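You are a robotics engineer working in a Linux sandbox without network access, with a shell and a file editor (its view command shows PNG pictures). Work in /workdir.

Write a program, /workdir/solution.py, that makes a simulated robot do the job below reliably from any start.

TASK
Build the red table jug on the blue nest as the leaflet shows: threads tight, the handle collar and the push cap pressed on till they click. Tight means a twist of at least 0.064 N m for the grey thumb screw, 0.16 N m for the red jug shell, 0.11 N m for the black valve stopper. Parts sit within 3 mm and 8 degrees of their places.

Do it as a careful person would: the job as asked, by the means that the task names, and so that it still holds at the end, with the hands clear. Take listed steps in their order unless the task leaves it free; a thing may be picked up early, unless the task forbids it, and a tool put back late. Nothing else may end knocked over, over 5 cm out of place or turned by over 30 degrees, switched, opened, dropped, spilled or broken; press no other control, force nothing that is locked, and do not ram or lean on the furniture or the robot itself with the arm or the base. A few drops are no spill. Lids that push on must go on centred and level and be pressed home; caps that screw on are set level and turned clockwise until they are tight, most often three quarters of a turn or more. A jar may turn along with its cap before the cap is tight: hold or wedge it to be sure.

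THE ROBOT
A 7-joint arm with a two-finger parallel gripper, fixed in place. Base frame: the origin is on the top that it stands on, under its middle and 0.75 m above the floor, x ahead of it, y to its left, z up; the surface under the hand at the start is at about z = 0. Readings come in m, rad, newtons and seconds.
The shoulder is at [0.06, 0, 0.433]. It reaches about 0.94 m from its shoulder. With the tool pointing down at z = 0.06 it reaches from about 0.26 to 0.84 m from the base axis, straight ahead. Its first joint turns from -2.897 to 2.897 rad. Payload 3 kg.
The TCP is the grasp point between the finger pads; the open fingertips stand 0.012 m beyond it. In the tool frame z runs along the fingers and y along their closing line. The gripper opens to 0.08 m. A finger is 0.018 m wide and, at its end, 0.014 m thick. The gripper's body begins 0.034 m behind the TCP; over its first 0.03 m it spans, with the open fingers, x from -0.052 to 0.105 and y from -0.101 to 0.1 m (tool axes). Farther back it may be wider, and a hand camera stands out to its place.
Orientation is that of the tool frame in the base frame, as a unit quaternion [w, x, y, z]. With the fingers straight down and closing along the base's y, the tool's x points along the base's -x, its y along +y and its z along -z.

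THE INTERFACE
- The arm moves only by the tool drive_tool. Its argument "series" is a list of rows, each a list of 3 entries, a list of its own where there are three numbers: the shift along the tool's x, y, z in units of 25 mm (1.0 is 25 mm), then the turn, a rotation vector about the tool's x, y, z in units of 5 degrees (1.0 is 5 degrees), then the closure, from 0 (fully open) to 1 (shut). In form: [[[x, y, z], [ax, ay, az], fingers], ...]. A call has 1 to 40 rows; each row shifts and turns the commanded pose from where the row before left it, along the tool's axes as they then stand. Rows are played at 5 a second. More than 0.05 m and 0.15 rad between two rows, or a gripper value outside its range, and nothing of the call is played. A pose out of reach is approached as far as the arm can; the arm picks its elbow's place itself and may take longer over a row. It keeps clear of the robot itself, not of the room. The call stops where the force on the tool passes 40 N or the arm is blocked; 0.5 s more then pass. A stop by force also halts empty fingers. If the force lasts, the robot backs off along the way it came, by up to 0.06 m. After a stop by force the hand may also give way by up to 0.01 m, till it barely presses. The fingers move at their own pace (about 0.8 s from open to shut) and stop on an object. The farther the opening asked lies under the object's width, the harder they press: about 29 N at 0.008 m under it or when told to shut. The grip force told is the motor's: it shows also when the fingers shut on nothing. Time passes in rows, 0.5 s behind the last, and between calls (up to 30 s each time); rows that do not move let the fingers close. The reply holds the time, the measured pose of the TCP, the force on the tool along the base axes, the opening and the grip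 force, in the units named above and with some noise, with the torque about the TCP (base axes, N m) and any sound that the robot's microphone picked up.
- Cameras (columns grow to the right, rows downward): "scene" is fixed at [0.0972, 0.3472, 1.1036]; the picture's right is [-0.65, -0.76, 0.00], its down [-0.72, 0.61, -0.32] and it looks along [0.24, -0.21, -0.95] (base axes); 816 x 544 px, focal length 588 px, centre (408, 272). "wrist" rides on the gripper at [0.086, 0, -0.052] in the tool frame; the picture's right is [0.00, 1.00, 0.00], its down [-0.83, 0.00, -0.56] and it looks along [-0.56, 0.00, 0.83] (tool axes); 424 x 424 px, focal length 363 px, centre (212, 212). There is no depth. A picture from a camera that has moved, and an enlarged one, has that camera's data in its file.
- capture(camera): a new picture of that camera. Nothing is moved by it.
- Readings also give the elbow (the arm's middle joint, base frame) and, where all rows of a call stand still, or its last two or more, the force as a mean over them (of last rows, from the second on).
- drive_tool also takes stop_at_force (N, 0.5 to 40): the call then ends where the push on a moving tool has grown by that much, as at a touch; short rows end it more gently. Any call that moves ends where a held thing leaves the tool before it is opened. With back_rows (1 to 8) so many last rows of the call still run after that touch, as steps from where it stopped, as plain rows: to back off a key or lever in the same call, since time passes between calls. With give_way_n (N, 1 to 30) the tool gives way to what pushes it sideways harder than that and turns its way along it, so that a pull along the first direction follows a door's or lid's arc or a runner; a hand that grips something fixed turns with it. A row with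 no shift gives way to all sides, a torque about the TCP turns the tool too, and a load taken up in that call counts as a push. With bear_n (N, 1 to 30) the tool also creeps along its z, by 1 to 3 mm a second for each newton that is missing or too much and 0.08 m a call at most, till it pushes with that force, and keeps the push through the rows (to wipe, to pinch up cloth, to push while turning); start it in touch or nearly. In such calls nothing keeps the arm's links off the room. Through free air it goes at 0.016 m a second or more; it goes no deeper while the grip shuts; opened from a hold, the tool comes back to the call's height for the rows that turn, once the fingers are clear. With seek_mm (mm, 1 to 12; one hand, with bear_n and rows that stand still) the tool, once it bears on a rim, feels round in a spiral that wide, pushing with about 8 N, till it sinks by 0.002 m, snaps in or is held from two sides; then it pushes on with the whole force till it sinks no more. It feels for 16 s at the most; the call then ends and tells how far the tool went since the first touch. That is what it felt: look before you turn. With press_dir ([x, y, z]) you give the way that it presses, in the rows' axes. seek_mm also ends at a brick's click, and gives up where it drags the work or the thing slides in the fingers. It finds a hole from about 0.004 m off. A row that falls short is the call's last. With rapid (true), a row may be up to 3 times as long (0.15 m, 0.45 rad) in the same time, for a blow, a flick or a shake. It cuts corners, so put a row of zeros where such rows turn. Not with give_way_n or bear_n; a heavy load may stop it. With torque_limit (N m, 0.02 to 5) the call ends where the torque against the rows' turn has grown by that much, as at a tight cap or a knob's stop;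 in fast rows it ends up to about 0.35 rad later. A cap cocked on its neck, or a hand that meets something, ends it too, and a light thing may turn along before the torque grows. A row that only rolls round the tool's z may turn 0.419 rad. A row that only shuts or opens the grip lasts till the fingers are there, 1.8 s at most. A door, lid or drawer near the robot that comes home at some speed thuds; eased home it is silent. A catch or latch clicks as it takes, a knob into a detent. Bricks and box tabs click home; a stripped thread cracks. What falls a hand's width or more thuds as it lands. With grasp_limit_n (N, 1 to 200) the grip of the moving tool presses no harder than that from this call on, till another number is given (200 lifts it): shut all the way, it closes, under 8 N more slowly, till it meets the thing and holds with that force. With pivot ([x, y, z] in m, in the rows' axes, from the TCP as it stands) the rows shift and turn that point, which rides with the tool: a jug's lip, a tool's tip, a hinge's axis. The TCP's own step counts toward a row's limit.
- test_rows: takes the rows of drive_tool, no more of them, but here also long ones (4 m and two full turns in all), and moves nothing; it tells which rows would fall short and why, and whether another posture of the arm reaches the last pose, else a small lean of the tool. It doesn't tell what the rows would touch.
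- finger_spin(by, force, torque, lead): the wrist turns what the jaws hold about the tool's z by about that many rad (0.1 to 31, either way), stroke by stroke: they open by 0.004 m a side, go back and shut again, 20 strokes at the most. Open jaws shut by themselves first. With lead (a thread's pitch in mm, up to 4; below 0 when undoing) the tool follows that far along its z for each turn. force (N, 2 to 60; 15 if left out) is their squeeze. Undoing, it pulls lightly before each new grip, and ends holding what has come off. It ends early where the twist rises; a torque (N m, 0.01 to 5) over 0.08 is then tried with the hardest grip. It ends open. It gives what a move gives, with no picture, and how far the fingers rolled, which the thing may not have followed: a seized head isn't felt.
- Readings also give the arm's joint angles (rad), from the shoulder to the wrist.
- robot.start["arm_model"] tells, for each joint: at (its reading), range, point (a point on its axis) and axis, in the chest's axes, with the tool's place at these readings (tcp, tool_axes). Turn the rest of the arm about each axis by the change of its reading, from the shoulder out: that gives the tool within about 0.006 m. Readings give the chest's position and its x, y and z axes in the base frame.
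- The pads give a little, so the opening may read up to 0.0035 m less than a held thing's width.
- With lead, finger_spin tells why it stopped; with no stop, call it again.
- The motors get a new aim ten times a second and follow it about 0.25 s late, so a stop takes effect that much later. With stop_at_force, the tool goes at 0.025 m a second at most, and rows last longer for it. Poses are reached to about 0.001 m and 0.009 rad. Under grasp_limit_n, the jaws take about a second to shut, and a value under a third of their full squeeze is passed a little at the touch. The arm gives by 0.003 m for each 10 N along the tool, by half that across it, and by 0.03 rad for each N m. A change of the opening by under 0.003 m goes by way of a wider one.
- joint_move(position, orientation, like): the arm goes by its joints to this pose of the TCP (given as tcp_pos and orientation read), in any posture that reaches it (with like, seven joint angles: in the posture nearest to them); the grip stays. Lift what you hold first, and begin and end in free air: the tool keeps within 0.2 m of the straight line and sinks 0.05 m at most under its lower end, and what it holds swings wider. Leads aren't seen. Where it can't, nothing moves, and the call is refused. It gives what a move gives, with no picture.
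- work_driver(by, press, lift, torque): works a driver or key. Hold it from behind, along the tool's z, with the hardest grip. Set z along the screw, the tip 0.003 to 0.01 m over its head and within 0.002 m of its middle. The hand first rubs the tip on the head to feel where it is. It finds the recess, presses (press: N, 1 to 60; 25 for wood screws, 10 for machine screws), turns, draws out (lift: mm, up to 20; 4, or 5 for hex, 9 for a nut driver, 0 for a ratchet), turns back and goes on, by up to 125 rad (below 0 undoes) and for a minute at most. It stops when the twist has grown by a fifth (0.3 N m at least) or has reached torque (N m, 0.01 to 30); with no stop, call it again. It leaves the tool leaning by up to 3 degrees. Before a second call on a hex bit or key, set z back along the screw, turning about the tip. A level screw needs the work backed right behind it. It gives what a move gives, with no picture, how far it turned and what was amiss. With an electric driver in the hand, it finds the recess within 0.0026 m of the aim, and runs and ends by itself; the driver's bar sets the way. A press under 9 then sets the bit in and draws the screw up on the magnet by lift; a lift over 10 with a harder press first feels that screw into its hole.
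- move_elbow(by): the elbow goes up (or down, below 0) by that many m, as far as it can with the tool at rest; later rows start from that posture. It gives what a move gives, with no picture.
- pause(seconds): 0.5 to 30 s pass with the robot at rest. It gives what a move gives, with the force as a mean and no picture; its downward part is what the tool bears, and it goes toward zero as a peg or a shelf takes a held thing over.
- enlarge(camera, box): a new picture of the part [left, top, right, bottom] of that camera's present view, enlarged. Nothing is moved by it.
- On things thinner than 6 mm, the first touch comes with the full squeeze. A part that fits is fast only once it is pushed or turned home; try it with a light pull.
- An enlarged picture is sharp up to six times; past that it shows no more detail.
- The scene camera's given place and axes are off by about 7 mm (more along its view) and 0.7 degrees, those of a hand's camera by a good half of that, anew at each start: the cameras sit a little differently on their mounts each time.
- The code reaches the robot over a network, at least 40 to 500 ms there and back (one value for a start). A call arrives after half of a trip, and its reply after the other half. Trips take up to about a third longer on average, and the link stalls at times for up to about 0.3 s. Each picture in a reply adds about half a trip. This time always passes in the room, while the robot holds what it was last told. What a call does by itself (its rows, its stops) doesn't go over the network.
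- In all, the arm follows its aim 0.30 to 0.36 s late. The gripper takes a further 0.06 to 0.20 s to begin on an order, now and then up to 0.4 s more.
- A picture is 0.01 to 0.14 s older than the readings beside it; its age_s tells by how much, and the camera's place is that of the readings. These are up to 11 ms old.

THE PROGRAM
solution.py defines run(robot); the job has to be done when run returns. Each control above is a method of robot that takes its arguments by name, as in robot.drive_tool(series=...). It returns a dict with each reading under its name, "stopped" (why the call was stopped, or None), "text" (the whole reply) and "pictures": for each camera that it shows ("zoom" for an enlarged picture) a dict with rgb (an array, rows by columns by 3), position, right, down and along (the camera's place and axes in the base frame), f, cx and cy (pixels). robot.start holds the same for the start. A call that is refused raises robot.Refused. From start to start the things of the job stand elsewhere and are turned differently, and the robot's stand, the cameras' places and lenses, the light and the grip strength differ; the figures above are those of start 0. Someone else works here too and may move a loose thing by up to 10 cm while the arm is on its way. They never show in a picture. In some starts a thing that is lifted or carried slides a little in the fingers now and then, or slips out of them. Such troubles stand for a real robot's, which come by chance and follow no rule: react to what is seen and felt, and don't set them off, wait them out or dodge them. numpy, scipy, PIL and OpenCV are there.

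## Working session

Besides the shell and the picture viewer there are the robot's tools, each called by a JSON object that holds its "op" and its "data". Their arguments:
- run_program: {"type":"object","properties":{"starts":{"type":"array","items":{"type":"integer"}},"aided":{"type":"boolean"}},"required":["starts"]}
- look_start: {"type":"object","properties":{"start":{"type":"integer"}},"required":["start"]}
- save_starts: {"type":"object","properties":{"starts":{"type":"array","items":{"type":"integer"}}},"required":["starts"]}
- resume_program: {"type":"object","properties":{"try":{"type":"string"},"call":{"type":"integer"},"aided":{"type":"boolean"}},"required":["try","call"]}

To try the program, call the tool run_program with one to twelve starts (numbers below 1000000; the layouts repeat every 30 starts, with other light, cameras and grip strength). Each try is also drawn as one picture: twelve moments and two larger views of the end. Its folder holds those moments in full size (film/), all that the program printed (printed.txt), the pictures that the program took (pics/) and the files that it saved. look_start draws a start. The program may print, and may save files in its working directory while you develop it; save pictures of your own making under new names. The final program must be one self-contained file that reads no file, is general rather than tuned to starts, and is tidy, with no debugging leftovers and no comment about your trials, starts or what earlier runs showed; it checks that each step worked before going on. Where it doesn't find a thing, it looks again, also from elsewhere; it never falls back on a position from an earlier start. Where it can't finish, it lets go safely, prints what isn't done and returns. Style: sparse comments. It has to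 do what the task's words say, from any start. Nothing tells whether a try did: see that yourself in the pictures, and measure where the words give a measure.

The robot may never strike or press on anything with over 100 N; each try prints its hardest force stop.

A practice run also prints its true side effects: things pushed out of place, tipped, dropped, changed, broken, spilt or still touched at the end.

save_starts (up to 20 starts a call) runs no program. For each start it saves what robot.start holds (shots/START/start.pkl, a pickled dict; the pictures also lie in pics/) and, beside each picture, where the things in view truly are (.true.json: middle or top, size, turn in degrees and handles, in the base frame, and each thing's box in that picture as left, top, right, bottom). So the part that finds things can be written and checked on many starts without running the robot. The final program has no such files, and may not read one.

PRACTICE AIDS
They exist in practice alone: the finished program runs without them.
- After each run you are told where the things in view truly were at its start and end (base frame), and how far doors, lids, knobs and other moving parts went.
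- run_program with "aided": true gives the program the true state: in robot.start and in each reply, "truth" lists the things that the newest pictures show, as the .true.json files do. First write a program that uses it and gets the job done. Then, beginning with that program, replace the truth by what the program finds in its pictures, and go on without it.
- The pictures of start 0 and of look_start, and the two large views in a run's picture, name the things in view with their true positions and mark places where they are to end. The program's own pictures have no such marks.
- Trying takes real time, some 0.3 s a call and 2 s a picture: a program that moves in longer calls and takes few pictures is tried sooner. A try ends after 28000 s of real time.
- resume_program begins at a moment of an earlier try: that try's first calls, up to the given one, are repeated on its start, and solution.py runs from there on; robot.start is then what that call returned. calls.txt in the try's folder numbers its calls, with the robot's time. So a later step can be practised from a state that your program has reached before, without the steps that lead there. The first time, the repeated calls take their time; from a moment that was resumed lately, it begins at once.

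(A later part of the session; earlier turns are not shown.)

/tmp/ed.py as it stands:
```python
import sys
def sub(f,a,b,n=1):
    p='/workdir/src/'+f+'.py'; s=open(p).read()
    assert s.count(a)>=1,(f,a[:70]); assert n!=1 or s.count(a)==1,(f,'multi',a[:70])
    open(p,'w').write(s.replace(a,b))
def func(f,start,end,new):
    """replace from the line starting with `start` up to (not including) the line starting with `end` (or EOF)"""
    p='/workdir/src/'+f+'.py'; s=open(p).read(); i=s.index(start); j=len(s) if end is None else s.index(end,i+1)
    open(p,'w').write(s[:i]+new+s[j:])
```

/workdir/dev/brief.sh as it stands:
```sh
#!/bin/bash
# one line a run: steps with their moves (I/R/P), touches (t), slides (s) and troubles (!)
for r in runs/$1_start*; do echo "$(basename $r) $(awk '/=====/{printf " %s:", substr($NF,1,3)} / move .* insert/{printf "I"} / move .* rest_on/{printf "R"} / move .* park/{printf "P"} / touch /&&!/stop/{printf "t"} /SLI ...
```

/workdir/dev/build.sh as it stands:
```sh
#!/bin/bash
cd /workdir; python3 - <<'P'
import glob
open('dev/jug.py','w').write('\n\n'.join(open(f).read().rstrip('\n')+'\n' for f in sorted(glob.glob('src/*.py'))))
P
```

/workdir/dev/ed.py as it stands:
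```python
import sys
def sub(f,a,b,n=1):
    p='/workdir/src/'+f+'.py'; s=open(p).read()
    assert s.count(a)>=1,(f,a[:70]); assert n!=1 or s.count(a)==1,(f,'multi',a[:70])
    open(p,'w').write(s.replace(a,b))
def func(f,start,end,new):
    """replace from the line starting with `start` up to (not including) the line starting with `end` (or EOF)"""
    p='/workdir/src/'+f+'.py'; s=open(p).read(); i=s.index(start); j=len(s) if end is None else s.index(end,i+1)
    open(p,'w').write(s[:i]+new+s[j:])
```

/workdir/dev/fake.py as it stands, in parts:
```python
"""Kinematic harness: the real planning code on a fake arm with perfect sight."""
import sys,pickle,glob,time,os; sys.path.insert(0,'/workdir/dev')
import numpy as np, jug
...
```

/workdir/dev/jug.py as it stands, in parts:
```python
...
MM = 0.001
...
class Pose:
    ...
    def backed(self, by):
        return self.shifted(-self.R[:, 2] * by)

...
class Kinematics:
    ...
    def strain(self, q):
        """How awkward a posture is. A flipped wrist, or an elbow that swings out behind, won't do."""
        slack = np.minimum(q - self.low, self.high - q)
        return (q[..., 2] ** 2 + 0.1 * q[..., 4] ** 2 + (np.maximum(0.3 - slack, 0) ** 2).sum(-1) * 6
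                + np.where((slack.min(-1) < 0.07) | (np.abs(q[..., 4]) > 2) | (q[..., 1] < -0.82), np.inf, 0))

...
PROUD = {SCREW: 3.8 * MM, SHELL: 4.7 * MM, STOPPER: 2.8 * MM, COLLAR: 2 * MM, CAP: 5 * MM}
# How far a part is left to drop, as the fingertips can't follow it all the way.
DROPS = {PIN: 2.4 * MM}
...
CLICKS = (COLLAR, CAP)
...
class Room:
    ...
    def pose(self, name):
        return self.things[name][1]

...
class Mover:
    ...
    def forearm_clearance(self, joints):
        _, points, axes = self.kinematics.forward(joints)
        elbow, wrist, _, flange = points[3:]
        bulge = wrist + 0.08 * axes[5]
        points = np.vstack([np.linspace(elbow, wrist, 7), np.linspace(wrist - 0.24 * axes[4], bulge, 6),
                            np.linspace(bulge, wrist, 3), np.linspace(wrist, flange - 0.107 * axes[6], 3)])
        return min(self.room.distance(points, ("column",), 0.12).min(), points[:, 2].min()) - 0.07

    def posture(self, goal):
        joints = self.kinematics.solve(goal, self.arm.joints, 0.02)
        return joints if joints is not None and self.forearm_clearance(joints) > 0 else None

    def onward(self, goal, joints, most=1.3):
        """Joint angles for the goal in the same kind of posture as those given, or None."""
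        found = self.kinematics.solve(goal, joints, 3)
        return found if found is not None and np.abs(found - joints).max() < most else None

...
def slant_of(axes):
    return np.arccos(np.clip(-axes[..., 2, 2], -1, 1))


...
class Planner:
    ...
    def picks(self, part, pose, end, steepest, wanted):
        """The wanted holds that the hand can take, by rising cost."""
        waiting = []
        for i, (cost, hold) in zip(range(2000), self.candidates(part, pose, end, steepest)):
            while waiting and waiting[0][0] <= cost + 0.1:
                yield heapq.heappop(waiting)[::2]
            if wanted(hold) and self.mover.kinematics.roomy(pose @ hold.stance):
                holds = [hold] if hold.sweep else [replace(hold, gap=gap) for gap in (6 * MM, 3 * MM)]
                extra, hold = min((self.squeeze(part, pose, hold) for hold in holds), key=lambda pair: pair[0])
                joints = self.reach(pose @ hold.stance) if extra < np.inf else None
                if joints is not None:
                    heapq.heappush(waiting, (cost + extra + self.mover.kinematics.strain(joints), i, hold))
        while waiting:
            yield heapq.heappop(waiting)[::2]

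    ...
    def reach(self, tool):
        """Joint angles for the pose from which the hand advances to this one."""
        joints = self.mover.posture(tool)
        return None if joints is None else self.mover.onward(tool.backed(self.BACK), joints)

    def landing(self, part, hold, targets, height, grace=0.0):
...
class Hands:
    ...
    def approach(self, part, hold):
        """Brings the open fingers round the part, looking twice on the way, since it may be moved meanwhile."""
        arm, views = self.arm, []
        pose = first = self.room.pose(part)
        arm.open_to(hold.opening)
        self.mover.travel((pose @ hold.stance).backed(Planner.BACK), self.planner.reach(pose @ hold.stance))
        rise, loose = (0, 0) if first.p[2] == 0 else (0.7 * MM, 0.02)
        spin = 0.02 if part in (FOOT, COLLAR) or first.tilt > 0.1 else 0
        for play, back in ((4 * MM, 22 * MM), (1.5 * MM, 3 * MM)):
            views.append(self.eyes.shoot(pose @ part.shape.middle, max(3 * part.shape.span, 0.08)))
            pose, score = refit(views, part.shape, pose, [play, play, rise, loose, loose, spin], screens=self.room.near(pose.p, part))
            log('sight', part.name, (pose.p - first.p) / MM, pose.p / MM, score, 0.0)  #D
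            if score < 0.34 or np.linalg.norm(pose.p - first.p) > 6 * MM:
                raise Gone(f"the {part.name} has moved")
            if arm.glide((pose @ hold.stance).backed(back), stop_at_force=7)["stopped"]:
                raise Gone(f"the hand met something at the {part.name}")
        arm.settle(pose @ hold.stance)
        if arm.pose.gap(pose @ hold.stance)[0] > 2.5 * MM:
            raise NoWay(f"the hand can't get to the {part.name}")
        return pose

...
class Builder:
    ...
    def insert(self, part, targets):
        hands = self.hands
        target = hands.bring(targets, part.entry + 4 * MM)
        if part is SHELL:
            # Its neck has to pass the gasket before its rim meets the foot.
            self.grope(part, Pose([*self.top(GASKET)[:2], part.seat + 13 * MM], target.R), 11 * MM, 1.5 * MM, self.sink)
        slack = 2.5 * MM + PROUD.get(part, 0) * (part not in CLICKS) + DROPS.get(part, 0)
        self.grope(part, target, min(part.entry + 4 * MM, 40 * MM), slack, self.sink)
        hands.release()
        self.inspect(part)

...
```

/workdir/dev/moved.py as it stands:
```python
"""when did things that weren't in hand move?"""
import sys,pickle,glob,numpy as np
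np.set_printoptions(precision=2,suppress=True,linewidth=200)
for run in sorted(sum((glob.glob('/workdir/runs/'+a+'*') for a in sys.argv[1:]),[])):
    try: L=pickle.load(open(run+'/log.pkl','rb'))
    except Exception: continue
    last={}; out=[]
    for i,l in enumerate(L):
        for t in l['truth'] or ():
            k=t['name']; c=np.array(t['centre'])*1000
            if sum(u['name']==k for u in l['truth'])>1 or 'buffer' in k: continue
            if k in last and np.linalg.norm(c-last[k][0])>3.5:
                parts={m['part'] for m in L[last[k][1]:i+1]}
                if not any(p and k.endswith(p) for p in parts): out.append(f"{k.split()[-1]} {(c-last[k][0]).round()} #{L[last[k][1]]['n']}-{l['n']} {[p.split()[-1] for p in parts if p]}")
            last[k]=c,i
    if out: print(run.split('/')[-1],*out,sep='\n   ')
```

```bash
cd /workdir; cat > /tmp/e3.py <<'EOF'
import sys; sys.path.insert(0,'/workdir/dev')
from ed import *
sub('k_build','''        slack = 2.5 * MM + PROUD.get(part, 0) * (part not in CLICKS) + DROPS.get(part, 0)
''','''        drop = DROPS.get(part, 0) * (1 + 1.5 * slant_of(self.arm.pose.R))
        slack = 2.5 * MM + PROUD.get(part, 0) * (part not in CLICKS) + drop
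''')
sub('d_parts',"# How far a part is left to drop, as the fingertips can't follow it all the way.","# How far a part is left to drop from an upright hand, as the fingertips can't follow it all the way.")
sub('i_grasp','''                joints = self.reach(pose @ hold.stance) if extra < np.inf else None
                if joints is not None:
                    heapq.heappush(waiting, (cost + extra + self.mover.kinematics.strain(joints), i, hold))
''','''                strain, joints = self.reach(pose @ hold.stance) if extra < np.inf else (0, None)
                if joints is not None:
                    heapq.heappush(waiting, (cost + extra + strain, i, hold))
''')
sub('i_grasp','''        """Joint angles for the pose from which the hand advances to this one."""
        joints = self.mover.posture(tool)
        return None if joints is None else self.mover.onward(tool.backed(self.BACK), joints)
''','''        """The cost of the arm's posture, and the joint angles for the pose from which the hand advances to this one."""
        mover, there = self.mover, self.mover.posture(tool)
        joints = None if there is None else mover.onward(tool.backed(self.BACK), there)
        if joints is None:
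            return np.inf, None
        return mover.kinematics.strain(joints) + np.interp(mover.forearm_clearance(there), (0, 25 * MM), (0.5, 0)), joints
''')
sub('j_hands',"self.planner.reach(pose @ hold.stance))","self.planner.reach(pose @ hold.stance)[1])")
EOF
python3 /tmp/e3.py; grep -n "\.reach(" src/*.py dev/*.py | grep -v "jug.py\|tidy"; bash dev/build.sh; cd dev; (OMP_NUM_THREADS=1 python3 fake.py $(seq 0 14) > /tmp/h1.txt 2>&1 & OMP_NUM_THREADS=1 python3 fake.py $(seq 15 29) > /tmp/h2.txt 2>&1; wait); cut -c1-210 /tmp/h1.txt /tmp/h2.txt
```

```text
src/i_grasp.py:106:                strain, joints = self.reach(pose @ hold.stance) if extra < np.inf else (0, None)
src/j_hands.py:42:        self.mover.travel((pose @ hold.stance).backed(Planner.BACK), self.planner.reach(pose @ hold.stance)[1])
0 D r0.45 35s ok [7,14,3,4]1s ring:inse0.4/0.4 pin:inse0.6/0.6 
1 D r0.45 26s ok [7,14,3,4]1s ring:inse0.4/0.4 collar:rest0.0/1.6 stopper:inse0.4/0.4 pin:inse0.4/0.4 
2 D r0.47 24s ok [7,14,3,4]1s 
3 D r0.40 27s ok [7,13,3,3]2s collar:park0.5/0.6 collar:rest0.0/1.6 
4 D r0.42 39s ok [7,13,3,4]1s ring:inse0.4/0.4 strainer:inse0.4/0.4 collar:rest0.2/1.4 pin:inse0.6/0.6 
5 D r0.34 28s ok [7,13,3,4]1s arc1.9/0.2 ring:park0.6/0.6 liner:inse0.4/0.4 gasket:inse0.4/0.4 shell:inse0.4/0.4 arc1.8/0.4 ring:inse0.4/0.4 strainer:inse0.6/0.6 collar:rest0.1/1.6 collar:inse0.4/0.4 stopper:in
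6 D r0.35 49s ok [7,13,3,4]1s arc2.2/0.2 ring:inse0.6/0.6 collar:rest0.2/1.6 wr1/11 wr13/1 arc3.1/0.3 
7 D r0.41 25s ok [7,13,3,4]0s collar:park0.1/0.3 collar:rest0.0/1.6 pin:inse0.4/0.4 cap:inse0.6/0.6 
8 D r0.40 27s ok [7,13,3,4]3s collar:rest0.2/1.6 wr9/17 stopper:inse0.6/0.6 cap:inse0.6/0.6 ['unreachable [160.82 375.76 297.  ]', 'unreachable [180.9  161.88 186.93]']
9 D r0.51 33s ok [7,14,3,4]1s arc1.8/0.0 cushion:inse0.4/0.4 collar:park1.0/0.7 collar:rest0.0/1.6 cap:inse0.4/0.4 ['unreachable [511.31 202.94 168.  ]', 'unreachable [522.08 208.22 168.  ]']
10 D r0.41 37s ok [7,13,3,4]1s collar:rest0.2/1.6 pin:inse0.4/0.4 wr1/14 wr11/2 
11 D r0.40 14s ok [7,13,3,4]0s ring:inse0.4/0.4 stopper:inse0.4/0.4 
12 D r0.38 17s ok [7,12,3,4]1s strainer:inse0.6/0.6 collar:rest0.4/0.4 stopper:inse0.6/0.6 
13 D r0.51 46s ok [7,14,3,4]1s collar:park0.1/0.1 collar:rest0.0/1.6 wr9/18 pin:inse0.6/0.6 cap:inse0.4/0.4 ['unreachable [232.55 494.67 168.  ]', 'unreachable [241.58 502.57 168.  ]']
14 D r0.47 47s ok [7,14,3,4]1s cushion:inse0.4/0.4 wr7/1 cap:inse0.4/0.4 ['unreachable [326.78 222.68 173.25]', 'unreachable [326.78 222.68 137.  ]']
15 D r0.42 38s ok [7,13,3,4]1s collar:park0.1/0.1 collar:rest0.0/1.6 pin:inse0.4/0.4 cap:inse0.4/0.4 
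16 D r0.47 23s ok [7,14,3,4]1s collar:rest0.0/1.6 ['unreachable [392.14 -53.66 183.67]', 'unreachable [392.14 -53.66 217.83]']
17 D r0.51 56s ok [7,14,3,4]1s arc1.3/0.0 liner:inse0.6/0.6 collar:park1.2/0.4 wr1/9 wr23/13 collar:rest0.0/1.6 ['unreachable [527.81 -76.5  396.16]', 'unreachable [511.66 203.09 168.  ]']
18 D r0.45 52s ok [7,14,3,4]1s stopper:park0.6/0.6 ring:inse0.4/0.4 collar:rest0.1/1.6 pin:inse0.6/0.6 
19 D r0.45 22s ok [7,14,3,4]1s arc2.0/0.0 shell:inse0.4/0.4 collar:rest0.4/1.2 
20 D r0.49 20s ok [7,14,3,4]1s collar:rest0.1/1.6 cap:inse0.4/0.4 ['unreachable [444.9  -22.16 217.83]', 'unreachable [440.74 -21.92 252.  ]']
21 D r0.42 24s ok [7,13,3,4]1s foot:inse0.4/0.4 ring:inse0.6/0.6 collar:rest0.0/1.6 pin:inse0.4/0.4 
22 D r0.54 16s ok [7,14,3,4]0s arc2.0/0.0 shell:inse0.6/0.6 collar:rest0.3/0.8 
23 D r0.45 28s ok [7,14,3,4]1s collar:park0.1/0.1 collar:rest0.0/1.6 stopper:inse0.6/0.6 
24 D r0.45 31s ok [7,14,3,4]2s collar:rest0.2/1.6 stopper:inse0.4/0.4 pin:inse0.8/0.8 cap:inse0.4/0.4 
25 D r0.45 38s ok [7,14,3,4]1s collar:rest0.0/1.6 stopper:inse0.4/0.4 
26 D r0.45 33s ok [7,14,3,4]1s collar:park0.5/1.0 shell:park0.0/0.0 cushion:inse0.4/0.4 collar:rest0.0/1.6 
27 D r0.51 37s ok [7,14,3,4]1s liner:inse0.6/0.6 collar:rest0.3/1.6 wr6/1 ['unreachable [510.63 199.29 170.  ]', 'unreachable [523.06 204.1  170.  ]']
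28 D r0.36 30s ok [7,13,3,4]6s ring:park0.8/0.8 arc1.5/0.2 collar:inse0.4/0.4 stopper:inse0.4/0.4 arc1.5/0.2 cap:inse0.4/0.4 
29 D r0.49 26s ok [7,14,3,4]1s liner:inse0.4/0.4 shell:inse0.4/0.4 cap:inse0.4/0.4 
```

```bash
cd /workdir; bash dev/build.sh; cp dev/wrapper.py solution.py; cat solution.py
```

```text
import sys; sys.path.insert(0,'/workdir/dev')
import spy, jug
def run(robot): spy.go(robot,jug)
```

{"op": "run_program", "data": {"starts": [238,239,234,240,244,245,247,248,252,253,258], "aided": true}}

```text
start 238: the program ran to its end; ended at 1323 s after 846 calls; force stops 0; side effects: none; picture: runs/041_start238/film.png
truly, at the start (base frame, m): black jug foot middle [0.381, 0.328, 0.013], turned 114.0 degrees; brown rubber cushion middle [0.551, 0.402, 0.01], turned 97.0 degrees; wide glass liner middle [0.553, 0.219, 0.056], turned 163.0 degrees; white neck gasket middle [0.448, -0.038, 0.006], turned 114.0 degrees; gold trim ring middle [0.185, 0.082, 0.005], turned -2.0 degrees; steel tea strainer middle [0.236, 0.253, 0.023], turned -17.0 degrees; yellow valve pin middle [0.544, 0.062, 0.015], turned 11.0 degrees; grey thumb screw middle [0.727, 0.313, 0.013], turned -27.0 degrees; red jug shell middle [0.75, 0.141, 0.072], turned 133.0 degrees; black handle collar middle [0.301, -0.145, 0.015], turned 9.0 degrees; black valve stopper middle [0.448, 0.116, 0.014], turned -26.0 degrees; red push cap middle [0.357, -0.012, 0.009], turned -140.0 degrees; jug leaflet middle [0.586, -0.105, 0.133], turned -135.0 degrees
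truly, at the end (base frame, m): black jug foot middle [0.336, 0.117, 0.025], turned 132.0 degrees; gold trim ring middle [0.336, 0.117, 0.154], turned -31.0 degrees; red jug shell middle [0.336, 0.117, 0.1], turned -159.0 degrees; black handle collar middle [0.349, 0.129, 0.139], turned -136.0 degrees; black valve stopper middle [0.336, 0.117, 0.196], turned 11.0 degrees; red push cap middle [0.336, 0.117, 0.215], turned -80.0 degrees; jug leaflet middle [0.586, -0.105, 0.133], turned -135.0 degrees
The jug is built.
sim 1323 real 1037 cpu 96 mem 249 ['267:SLID thumb screw [-0.49  0.72 -0.02] 1.06', '468:SLID trim ring [ 0.31  0.25 -3.44] 0.36']

start 239: the program ran to its end; ended at 1280 s after 840 calls; force stops 0; side effects: none; picture: runs/041_start239/film.png
truly, at the start (base frame, m): black jug foot middle [0.477, 0.421, 0.013], turned 56.0 degrees; brown rubber cushion middle [0.38, 0.348, 0.01], turned 104.0 degrees; wide glass liner middle [0.686, 0.568, 0.056], turned 108.0 degrees; white neck gasket middle [0.534, 0.119, 0.006], turned 121.0 degrees; gold trim ring middle [0.339, 0.036, 0.005], turned -13.0 degrees; steel tea strainer middle [0.432, 0.098, 0.023], turned -111.0 degrees; yellow valve pin middle [0.611, 0.241, 0.015], turned -47.0 degrees; grey thumb screw middle [0.58, 0.504, 0.013], turned -132.0 degrees; red jug shell middle [0.851, 0.327, 0.072], turned -123.0 degrees; black handle collar middle [0.362, -0.105, 0.063], turned 45.0 degrees; black valve stopper middle [0.306, 0.209, 0.014], turned 137.0 degrees; red push cap middle [0.538, -0.188, 0.009], turned 111.0 degrees; jug leaflet middle [0.684, 0.029, 0.133], turned -133.0 degrees
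truly, at the end (base frame, m): black jug foot middle [0.442, 0.223, 0.025], turned 42.0 degrees; gold trim ring middle [0.442, 0.222, 0.154], turned 18.0 degrees; red jug shell middle [0.442, 0.223, 0.1], turned -85.0 degrees; black handle collar middle [0.455, 0.236, 0.139], turned -134.0 degrees; black valve stopper middle [0.442, 0.223, 0.196], turned -158.0 degrees; red push cap middle [0.442, 0.223, 0.215], turned -166.0 degrees; jug leaflet middle [0.684, 0.029, 0.133], turned -133.0 degrees
The jug is built.
sim 1280 real 980 cpu 81 mem 250 ['1179:Gone the push cap has moved']

start 234: the program ran to its end; ended at 1378 s after 852 calls; force stops 0; side effects: none; picture: runs/041_start234/film.png
truly, at the start (base frame, m): black jug foot middle [0.372, 0.338, 0.013], turned -78.0 degrees; brown rubber cushion middle [0.688, 0.378, 0.01], turned -69.0 degrees; wide glass liner middle [0.513, 0.431, 0.056], turned 27.0 degrees; white neck gasket middle [0.331, -0.009, 0.006], turned -142.0 degrees; gold trim ring middle [0.581, 0.225, 0.005], turned -36.0 degrees; steel tea strainer middle [0.494, 0.249, 0.023], turned 90.0 degrees; yellow valve pin middle [0.267, -0.094, 0.015], turned -2.0 degrees; grey thumb screw middle [0.588, 0.389, 0.013], turned -172.0 degrees; red jug shell middle [0.78, 0.302, 0.072], turned 64.0 degrees; black handle collar middle [0.437, -0.218, 0.025], turned -125.0 degrees; black valve stopper middle [0.243, 0.059, 0.014], turned 137.0 degrees; red push cap middle [0.485, 0.09, 0.009], turned -125.0 degrees; jug leaflet middle [0.672, -0.03, 0.133], turned -135.0 degrees
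truly, at the end (base frame, m): black jug foot middle [0.407, 0.187, 0.025], turned -137.0 degrees; gold trim ring middle [0.406, 0.188, 0.154], turned -36.0 degrees; red jug shell middle [0.407, 0.187, 0.1], turned 10.0 degrees; black handle collar middle [0.419, 0.2, 0.139], turned -135.0 degrees; black valve stopper middle [0.407, 0.187, 0.196], turned 174.0 degrees; red push cap middle [0.407, 0.187, 0.215], turned -33.0 degrees; jug leaflet middle [0.672, -0.03, 0.133], turned -135.0 degrees
The jug is built.
sim 1378 real 1055 cpu 92 mem 252 ['821:SLID trim ring [ 0.11 -0.22  0.08] 3.21', '1340:SLID push cap [-0.04  0.24  1.01] 1.21']

start 240: the program ran to its end; ended at 1231 s after 843 calls; force stops 0; side effects: none; picture: runs/041_start240/film.png
truly, at the start (base frame, m): black jug foot middle [0.35, 0.304, 0.013], turned -129.0 degrees; wide glass liner middle [0.629, 0.079, 0.056], turned 28.0 degrees; white neck gasket middle [0.543, -0.019, 0.006], turned -49.0 degrees; gold trim ring middle [0.274, -0.005, 0.005], turned -158.0 degrees; steel tea strainer middle [0.41, -0.316, 0.023], turned -58.0 degrees; red jug shell middle [0.834, 0.141, 0.072], turned 133.0 degrees; black handle collar middle [0.362, -0.246, 0.063], turned 45.0 degrees; black valve stopper middle [0.258, -0.122, 0.014], turned -137.0 degrees; red push cap middle [0.331, -0.147, 0.009], turned 20.0 degrees; jug leaflet middle [0.667, -0.138, 0.133], turned -135.0 degrees
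truly, at the end (base frame, m): black jug foot middle [0.442, 0.081, 0.025], turned -138.0 degrees; gold trim ring middle [0.442, 0.081, 0.154], turned -159.0 degrees; red jug shell middle [0.442, 0.081, 0.1], turned 49.0 degrees; black handle collar middle [0.455, 0.094, 0.139], turned -135.0 degrees; black valve stopper middle [0.442, 0.081, 0.196], turned -72.0 degrees; red push cap middle [0.442, 0.081, 0.215], turned 80.0 degrees; jug leaflet middle [0.667, -0.138, 0.133], turned -135.0 degrees
The jug is built.
sim 1231 real 960 cpu 82 mem 252 ['1194:SLID push cap [ 0.53 -0.83 -0.89] 0.23']

start 244: the program ran to its end; ended at 2210 s after 1440 calls; force stops 3, the hardest at 58 N; side effects: tj shell is still touched; picture: runs/041_start244/film.png
truly, at the start (base frame, m): black jug foot middle [0.428, 0.323, 0.013], turned -155.0 degrees; brown rubber cushion middle [0.523, 0.399, 0.01], turned 42.0 degrees; wide glass liner middle [0.568, 0.117, 0.056], turned 50.0 degrees; white neck gasket middle [0.36, 0.231, 0.006], turned -130.0 degrees; gold trim ring middle [0.284, 0.032, 0.005], turned -97.0 degrees; steel tea strainer middle [0.285, -0.104, 0.023], turned -11.0 degrees; yellow valve pin middle [0.483, 0.154, 0.015], turned -32.0 degrees; grey thumb screw middle [0.65, 0.383, 0.013], turned -41.0 degrees; red jug shell middle [0.706, 0.223, 0.072], turned 139.0 degrees; black handle collar middle [0.331, -0.297, 0.025], turned 79.0 degrees; black valve stopper middle [0.506, 0.009, 0.014], turned -173.0 degrees; red push cap middle [0.299, 0.204, 0.009], turned -57.0 degrees
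truly, at the end (base frame, m): black jug foot middle [0.349, 0.199, 0.051], turned -172.0 degrees; gold trim ring middle [0.332, 0.337, 0.041], turned -177.0 degrees; yellow valve pin middle [0.534, 0.112, 0.006], turned -142.0 degrees; red jug shell middle [0.34, 0.273, 0.046], turned 10.0 degrees; black handle collar middle [0.313, 0.107, 0.065], turned -152.0 degrees; black valve stopper middle [0.506, 0.009, 0.014], turned -173.0 degrees; red push cap middle [0.294, 0.203, 0.009], turned -57.0 degrees
 ~~~~~~~~~~~~~^^
  File "/workdir/dev/jug.py", line 265, in rest
    return self.note(self.robot.pause(seconds=seconds))
                     ~~~~~~~~~~~~~~~~^^^^^^^^^^^^^^^^^
  File "/workdir/dev/spy.py", line 40, in f
    if r['time']>s.limit or sum('SLID' not in e and 'HEARD' not in e for e in s.events)>s.most: raise RuntimeError('dev limit')
                                                                                                ^^^^^^^^^^^^^^^^^^^^^^^^^^^^^^^
RuntimeError: dev limit

sim 2210 real 1625 cpu 228 mem 249 ['244:Trouble stopped on the way: the held thing left ', '634:Trouble stopped on the way: stopped in row 1: th', '1022:HEARD thud', '1022:SLID handle collar [-2.6  -0.64 -0.13] 4.20', "1331:Trouble the handle collar doesn't go in", '1498:SLID handle collar [-0.83 -0.29 -0.26] 2.45']

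start 245: the program ran to its end; ended at 1419 s after 1010 calls; force stops 0; side effects: none; picture: runs/041_start245/film.png
truly, at the start (base frame, m): black jug foot middle [0.397, 0.248, 0.013], turned -24.0 degrees; brown rubber cushion middle [0.48, -0.071, 0.01], turned 133.0 degrees; wide glass liner middle [0.468, 0.051, 0.056], turned 83.0 degrees; white neck gasket middle [0.303, 0.163, 0.006], turned 104.0 degrees; gold trim ring middle [0.189, 0.113, 0.005], turned 3.0 degrees; steel tea strainer middle [0.129, -0.166, 0.023], turned 166.0 degrees; yellow valve pin middle [0.412, -0.11, 0.015], turned 93.0 degrees; grey thumb screw middle [0.448, 0.165, 0.013], turned 33.0 degrees; red jug shell middle [0.742, 0.134, 0.072], turned -117.0 degrees; black handle collar middle [0.311, -0.348, 0.028], turned -171.0 degrees; black valve stopper middle [0.222, -0.128, 0.014], turned 174.0 degrees; red push cap middle [0.356, -0.086, 0.009], turned 145.0 degrees; jug leaflet middle [0.586, -0.176, 0.133], turned -135.0 degrees
truly, at the end (base frame, m): black jug foot middle [0.336, 0.046, 0.025], turned -48.0 degrees; gold trim ring middle [0.335, 0.046, 0.154], turned -92.0 degrees; red jug shell middle [0.336, 0.046, 0.1], turned -21.0 degrees; black handle collar middle [0.349, 0.059, 0.139], turned -134.0 degrees; black valve stopper middle [0.336, 0.046, 0.196], turned -117.0 degrees; red push cap middle [0.336, 0.046, 0.215], turned -155.0 degrees; jug leaflet middle [0.586, -0.176, 0.133], turned -135.0 degrees
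The jug is built.
sim 1419 real 1084 cpu 92 mem 255 ['558:SLID glass liner [-0.84 -2.72 -4.6 ] 0.94', '624:SLID neck gasket [-0.48  0.03 -0.29] 6.42', '624:SLID neck gasket [ 0.24 -0.11  1.36] 0.54', '1059:SLID handle collar [ 1.11 -0.24  1.31] 1.04', '1362:SLID push cap [-0.58  1.1   1.  ] 0.12']

start 247: the program ran to its end; ended at 1383 s after 938 calls; force stops 0; side effects: none; picture: runs/041_start247/film.png
truly, at the start (base frame, m): black jug foot middle [0.343, 0.48, 0.013], turned 169.0 degrees; brown rubber cushion middle [0.433, 0.627, 0.01], turned 161.0 degrees; wide glass liner middle [0.055, 0.296, 0.056], turned 54.0 degrees; white neck gasket middle [0.44, 0.405, 0.006], turned 96.0 degrees; gold trim ring middle [0.288, 0.09, 0.005], turned -70.0 degrees; steel tea strainer middle [0.363, 0.382, 0.023], turned -173.0 degrees; yellow valve pin middle [0.295, 0.014, 0.015], turned -163.0 degrees; grey thumb screw middle [0.122, 0.442, 0.013], turned -109.0 degrees; red jug shell middle [0.35, 0.736, 0.072], turned 90.0 degrees; black handle collar middle [0.32, 0.261, 0.037], turned 22.0 degrees; black valve stopper middle [0.473, -0.043, 0.014], turned 27.0 degrees; red push cap middle [0.183, 0.016, 0.009], turned -70.0 degrees; jug leaflet middle [0.589, 0.34, 0.133], turned -90.0 degrees; red buffer middle [0.32, -0.165, 0.011], turned -90.0 degrees
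truly, at the end (base frame, m): gold trim ring middle [0.255, 0.321, 0.154], turned -41.0 degrees; red jug shell middle [0.255, 0.32, 0.1], turned -83.0 degrees; black handle collar middle [0.254, 0.338, 0.139], turned -89.0 degrees; black valve stopper middle [0.255, 0.32, 0.196], turned -18.0 degrees; red push cap middle [0.255, 0.32, 0.215], turned -32.0 degrees; jug leaflet middle [0.589, 0.34, 0.133], turned -90.0 degrees
The jug is built.
sim 1382 real 1075 cpu 111 mem 259 ['174:SLID handle collar [ 0.18  0.02 -0.37] 4.51', "518:Gone the neck gasket isn't in the fingers", '1061:HEARD thud', '1061:Trouble stopped on the way: the held thing left ']

start 248: the program ran to its end; ended at 1284 s after 778 calls; force stops 0; side effects: none; picture: runs/041_start248/film.png
truly, at the start (base frame, m): black jug foot middle [-0.01, 0.554, 0.013], turned -155.0 degrees; brown rubber cushion middle [0.1, 0.52, 0.01], turned -98.0 degrees; wide glass liner middle [0.396, 0.753, 0.056], turned -176.0 degrees; white neck gasket middle [0.216, 0.241, 0.006], turned -67.0 degrees; gold trim ring middle [0.039, 0.331, 0.005], turned -93.0 degrees; steel tea strainer middle [0.318, 0.383, 0.023], turned -39.0 degrees; yellow valve pin middle [0.333, 0.481, 0.015], turned 105.0 degrees; grey thumb screw middle [0.245, 0.473, 0.013], turned 167.0 degrees; red jug shell middle [0.273, 0.652, 0.072], turned -103.0 degrees; black handle collar middle [0.392, -0.005, 0.03], turned -41.0 degrees; black valve stopper middle [0.18, 0.162, 0.014], turned -157.0 degrees; red push cap middle [0.177, 0.475, 0.009], turned 170.0 degrees; jug leaflet middle [0.483, 0.392, 0.133], turned -89.0 degrees; red buffer middle [0.22, -0.115, 0.011], turned -90.0 degrees;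 silver core plate middle [0.315, -0.22, 0.008], turned -90.0 degrees
truly, at the end (base frame, m): gold trim ring middle [0.155, 0.37, 0.154], turned -93.0 degrees; red jug shell middle [0.155, 0.37, 0.1], turned 84.0 degrees; black handle collar middle [0.155, 0.388, 0.139], turned -89.0 degrees; black valve stopper middle [0.155, 0.37, 0.196], turned -87.0 degrees; red push cap middle [0.155, 0.37, 0.215], turned 139.0 degrees; jug leaflet middle [0.483, 0.392, 0.133], turned -89.0 degrees
The jug is built.
sim 1284 real 959 cpu 91 mem 248 ['1196:SLID valve pin [ 1.21 -0.56 -1.01] 0.02', '1202:SLID valve pin [-0.75 -0.56  0.38] 0.72', '1253:SLID push cap [ 0.04 -0.28 -0.79] 1.45']

start 252: the program ran to its end; ended at 1266 s after 838 calls; force stops 0; side effects: none; picture: runs/041_start252/film.png
truly, at the start (base frame, m): black jug foot middle [0.381, 0.354, 0.013], turned 163.0 degrees; brown rubber cushion middle [0.497, 0.551, 0.01], turned 5.0 degrees; wide glass liner middle [0.445, 0.043, 0.056], turned 47.0 degrees; white neck gasket middle [0.499, 0.148, 0.006], turned 154.0 degrees; gold trim ring middle [0.219, 0.297, 0.005], turned 4.0 degrees; steel tea strainer middle [0.209, 0.087, 0.023], turned -113.0 degrees; yellow valve pin middle [0.561, 0.128, 0.015], turned 26.0 degrees; grey thumb screw middle [0.476, 0.271, 0.013], turned -114.0 degrees; red jug shell middle [0.643, 0.294, 0.072], turned 17.0 degrees; black handle collar middle [0.256, -0.14, 0.063], turned 45.0 degrees; black valve stopper middle [0.237, -0.011, 0.014], turned -131.0 degrees; red push cap middle [0.362, -0.075, 0.009], turned 79.0 degrees; jug leaflet middle [0.56, -0.065, 0.133], turned -135.0 degrees
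truly, at the end (base frame, m): black jug foot middle [0.336, 0.187, 0.025], turned 132.0 degrees; gold trim ring middle [0.336, 0.187, 0.154], turned -27.0 degrees; red jug shell middle [0.336, 0.187, 0.1], turned -124.0 degrees; black handle collar middle [0.348, 0.2, 0.139], turned -134.0 degrees; black valve stopper middle [0.336, 0.187, 0.196], turned -124.0 degrees; red push cap middle [0.336, 0.187, 0.215], turned -161.0 degrees; jug leaflet middle [0.56, -0.065, 0.133], turned -135.0 degrees
The jug is built.
sim 1266 real 932 cpu 70 mem 246 ['368:Gone the cushion has moved', '616:SLID jug shell [-0.28 -0.29 -3.18] 0.13']

start 253: the program ran to its end; ended at 1691 s after 964 calls; force stops 0; side effects: none; picture: runs/041_start253/film.png
truly, at the start (base frame, m): black jug foot middle [0.246, 0.599, 0.013], turned 110.0 degrees; brown rubber cushion middle [0.041, 0.598, 0.01], turned -97.0 degrees; wide glass liner middle [0.383, 0.595, 0.056], turned 5.0 degrees; white neck gasket middle [0.073, 0.36, 0.006], turned -178.0 degrees; gold trim ring middle [0.308, 0.265, 0.005], turned -135.0 degrees; steel tea strainer middle [0.262, 0.348, 0.023], turned 34.0 degrees; yellow valve pin middle [0.214, 0.399, 0.015], turned 46.0 degrees; grey thumb screw middle [0.371, 0.731, 0.013], turned 148.0 degrees; red jug shell middle [0.156, 0.744, 0.072], turned -113.0 degrees; black handle collar middle [0.381, 0.107, 0.024], turned 104.0 degrees; black valve stopper middle [0.029, 0.466, 0.014], turned 29.0 degrees; red push cap middle [0.323, 0.438, 0.009], turned -79.0 degrees; jug leaflet middle [0.545, 0.483, 0.133], turned -89.0 degrees; red buffer middle [0.27, -0.015, 0.011], turned -90.0 degrees; red buffer middle [0.195,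 -0.015, 0.011], turned -90.0 degrees
truly, at the end (base frame, m): black jug foot middle [0.205, 0.47, 0.025], turned 89.0 degrees; gold trim ring middle [0.205, 0.47, 0.154], turned -104.0 degrees; red jug shell middle [0.205, 0.47, 0.1], turned 47.0 degrees; black handle collar middle [0.205, 0.488, 0.139], turned -89.0 degrees; black valve stopper middle [0.205, 0.47, 0.196], turned 10.0 degrees; red push cap middle [0.205, 0.47, 0.215], turned 41.0 degrees; jug leaflet middle [0.545, 0.483, 0.133], turned -89.0 degrees
The jug is built.
sim 1690 real 1192 cpu 147 mem 251 ['460:SLID cushion [-0.07 -0.25 -2.68] 0.28', '981:Gone the hand met something at the handle collar', '1053:Gone the hand met something at the handle collar', '1534:SLID valve pin [-1.33 -2.62 -0.11] 4.72']

start 258: the program ran to its end; ended at 1336 s after 901 calls; force stops 0; side effects: none; picture: runs/041_start258/film.png
truly, at the start (base frame, m): black jug foot middle [0.448, 0.444, 0.013], turned 11.0 degrees; brown rubber cushion middle [0.632, 0.359, 0.01], turned 111.0 degrees; wide glass liner middle [0.592, 0.236, 0.056], turned 122.0 degrees; white neck gasket middle [0.333, 0.306, 0.006], turned -6.0 degrees; steel tea strainer middle [0.254, 0.242, 0.023], turned -105.0 degrees; yellow valve pin middle [0.46, 0.136, 0.015], turned -105.0 degrees; grey thumb screw middle [0.629, 0.504, 0.013], turned -142.0 degrees; red jug shell middle [0.788, 0.316, 0.072], turned -138.0 degrees; black handle collar middle [0.389, -0.202, 0.025], turned 72.0 degrees; black valve stopper middle [0.291, -0.072, 0.014], turned -29.0 degrees; red push cap middle [0.342, 0.03, 0.009], turned -79.0 degrees
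truly, at the end (base frame, m): black jug foot middle [0.407, 0.187, 0.025], turned -48.0 degrees; gold trim ring middle [0.407, 0.187, 0.154], turned -41.0 degrees; red jug shell middle [0.407, 0.187, 0.1], turned 80.0 degrees; black handle collar middle [0.419, 0.2, 0.139], turned -133.0 degrees; black valve stopper middle [0.407, 0.187, 0.196], turned -49.0 degrees; red push cap middle [0.407, 0.187, 0.215], turned -49.0 degrees; jug leaflet middle [0.652, -0.026, 0.133], turned -134.0 degrees
The jug is built.
sim 1336 real 1043 cpu 127 mem 251 ['377:Gone the cushion has moved']
```

```bash
cd /workdir; cp dev/tidy_040.py solution.py; bash dev/brief.sh 041 | cut -c1-250; python3 dev/moved.py 041 | cut -c1-200; grep -n "TROUBLE\|=====\|HEARD\|LED\| move \|40 N" runs/041_start244/log.txt | cut -c1-220
```

```text
041_start234  foo:It scr:It cus:It lin:It gas:It she:Itt rin:Itst str:It col:RttItt sto:It pin:It cap:Ist
041_start238  foo:It scr:Ist cus:It lin:PsIt gas:It she:It rin:It str:It col:Itt sto:It pin:It cap:It
041_start239  foo:Itt scr:It cus:It lin:It gas:It she:It rin:Itttt str:It col:It sto:It pin:It cap:I!It
041_start240  foo:It scr:It cus:It lin:It gas:It she:It rin:It str:It col:Ittt sto:It pin:It cap:Ist
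041_start244  foo:It scr:I!It cus:It lin:It gas:It she:I!It rin:It str:It col:R<thud>stttttttttttttttttttttttttt!tttttttttttttsttttsttttsttttt!PRt!Rstttt!P!P!P!P!s<sum('SLID'>
041_start245  foo:It scr:It cus:It lin:PIst gas:Itsstt she:It rin:It str:It col:RttIst sto:It pin:It cap:Ist
041_start247  foo:PsIt scr:It cus:It lin:It gas:I!It she:It rin:It str:It col:RtIt sto:I<thud>!It pin:It cap:It
041_start248  foo:It scr:It cus:It lin:It gas:It she:It rin:It str:It col:RtIt sto:It pin:Isst cap:Ist
041_start252  foo:It scr:It cus:I!It lin:It gas:It she:Ittst rin:It str:It col:RtIt sto:It pin:It cap:It
041_start253  foo:Itt scr:It cus:Ist lin:It gas:It she:Itt rin:It str:It col:P!P!PRtItt sto:It pin:Isttttt cap:It
041_start258  foo:It scr:It cus:I!It lin:PIt gas:It she:It rin:It str:It col:RtIt sto:It pin:It cap:It
041_start244
   foot [-33.  61.  34.] #658-662 ['collar']
   cushion [-40.  89.  -2.] #658-662 ['collar']
   liner [-55. 139. -65.] #658-662 ['collar']
   gasket [ -70.  191. -127.] #658-662 ['collar']
   ring [ -70.  189. -118.] #658-662 ['collar']
   strainer [ -78.  212. -132.] #658-662 ['collar']
   screw [-37.  72.  18.] #658-662 ['collar']
   shell [-54. 131. -54.] #658-662 ['collar']
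   ring [ 0.  5. -1.] #662-677 ['collar']
   foot [-5. -2. -1.] #1059-1101 ['collar']
   cushion [-5. -1. -1.] #1059-1101 ['collar']
   liner [-4. -1.  0.] #1059-1101 ['collar']
   gasket [-4. -1.  1.] #1059-1101 ['collar']
   ring [-5. -1.  1.] #1059-1101 ['collar']
   screw [-5. -2. -1.] #1059-1101 ['collar']
   shell [-5. -1.  0.] #1059-1101 ['collar']
   foot [-8. -2. -1.] #1101-1133 ['collar']
   cushion [-8. -2. -1.] #1101-1133 ['collar']
   liner [-6. -1. -1.] #1101-1133 ['collar']
   gasket [-5.  0. -1.] #1101-1133 ['collar']
   ring [-6. -1. -1.] #1101-1133 ['collar']
   strainer [-4. -2.  0.] #1101-1133 ['collar']
   screw [-8. -1.  0.] #1101-1133 ['collar']
   shell [-6. -1. -1.] #1101-1133 ['collar']
   pin [ 51. -42.  -9.] #1240-1256 ['collar']
   foot [-6. -1. -2.] #1334-1367 ['collar']
   cushion [-4. -1. -1.] #1334-1367 ['collar']
   gasket [4. 0. 1.] #1334-1367 ['collar']
   ring [4. 0. 1.] #1334-1367 ['collar']
   strainer [3. 2. 0.] #1334-1367 ['collar']
   screw [-5. -1. -1.] #1334-1367 ['collar']
22:148 #84 ===== jug foot
27:169 #93 move jug foot insert slant 0.00 0.00 spot [ 0.  0. 18.] 6.00 0.00
44:219 #129 ===== thumb screw
45:219 #129 move thumb screw insert slant 0.00 0.00 spot [ 0.  0. 17.] 6.00 0.00
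55:244 #147 TROUBLE Trouble stopped on the way: the held thing left the tool; the commanded pose is now the measured one
59:286 #176 move thumb screw insert slant 0.00 0.00 spot [ 0.  0. 17.] 6.00 0.00
85:448 #280 ===== cushion
86:448 #280 move cushion insert slant 0.00 0.00 spot [ 0.  0. 12.] 6.00 0.00
103:499 #318 ===== glass liner
104:499 #318 move glass liner insert slant 0.00 0.00 spot [  0.   0. 104.] 6.00 0.00
124:558 #354 ===== neck gasket
125:558 #354 move neck gasket insert slant 0.00 0.00 spot [0. 0. 6.] 6.00 0.00
145:613 #394 ===== jug shell
146:613 #394 move jug shell insert slant 0.00 0.00 spot [  0.   0. 134.] 6.00 0.00
157:634 #410 TROUBLE Trouble stopped on the way: stopped in row 1: the held thing left the tool; the commanded pose is now the measured one
161:675 #439 move jug shell insert slant 0.00 0.00 spot [  0.   0. 134.] 6.00 0.00
192:894 #587 ===== trim ring
193:894 #587 move trim ring insert slant 0.39 0.39 spot [0.  0.  6.6] 6.00 0.00
211:942 #614 ===== tea strainer
212:942 #614 move tea strainer insert slant 0.39 0.39 spot [ 0.  0. 41.] 6.00 0.00
229:989 #644 ===== handle collar
230:989 #644 move handle collar rest_on_neck slant 0.24 1.37 spot [ 0.  0. 12.] 6.00 0.00
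239:1022 #661 HEARD thud
328:1331 #898 TROUBLE Trouble the handle collar doesn't go in
422:1650 #1141 TROUBLE again the handle collar doesn't go in
428:1726 #1183 move handle collar park slant 1.33 0.53 spot [-73.5    0.   -55.25] 6.00 0.00
447:1805 #1222 move handle collar rest_on_neck slant 0.23 1.57 spot [0. 0. 5.] 6.00 0.00
465:1879 #1265 TROUBLE Gone the handle collar isn't on the jug
470:1955 #1304 move handle collar rest_on_neck slant 0.20 1.37 spot [ 0.  0. 12.] 6.00 0.00
502:2074 #1376 TROUBLE Gone the handle collar isn't on the jug
507:2146 #1415 move handle collar park slant 1.14 0.62 spot [0. 0. 5.] 6.00 0.00
508:2161 #1418    stop stopped in row 4: the force on the tool passed its limit at 40 N (the readings are from after the stop); the c [-0.70 2.40 3.40]
510:2161 #1418 TROUBLE Trouble stopped on the way: stopped in row 4: the force on the tool passed its limit at 40 N (the readings are from after the stop); the commanded pose is now the measured one
511:2166 #1421 move handle collar park slant 1.14 0.62 spot [0. 0. 5.] 6.00 0.00
513:2177 #1425 TROUBLE Trouble stopped on the way: stopped in row 4: the force on the tool passed its limit at 58 N (the readings are from after the stop); the commanded pose is now the measured one
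514:2182 #1428 move handle collar park slant 1.14 0.62 spot [0. 0. 5.] 6.00 0.00
516:2193 #1432 TROUBLE NoWay the arm fell short
518:2198 #1435 move handle collar park slant 1.14 0.62 spot [0. 0. 5.] 6.00 0.00
520:2209 #1439 TROUBLE Trouble stopped on the way: stopped in row 3: the force on the tool passed its limit at 43 N (the readings are from after the stop); the commanded pose is now the measured one
571:    if r['time']>s.limit or sum('SLID' not in e and 'HEARD' not in e for e in s.events)>s.most: raise RuntimeError('dev limit')
```

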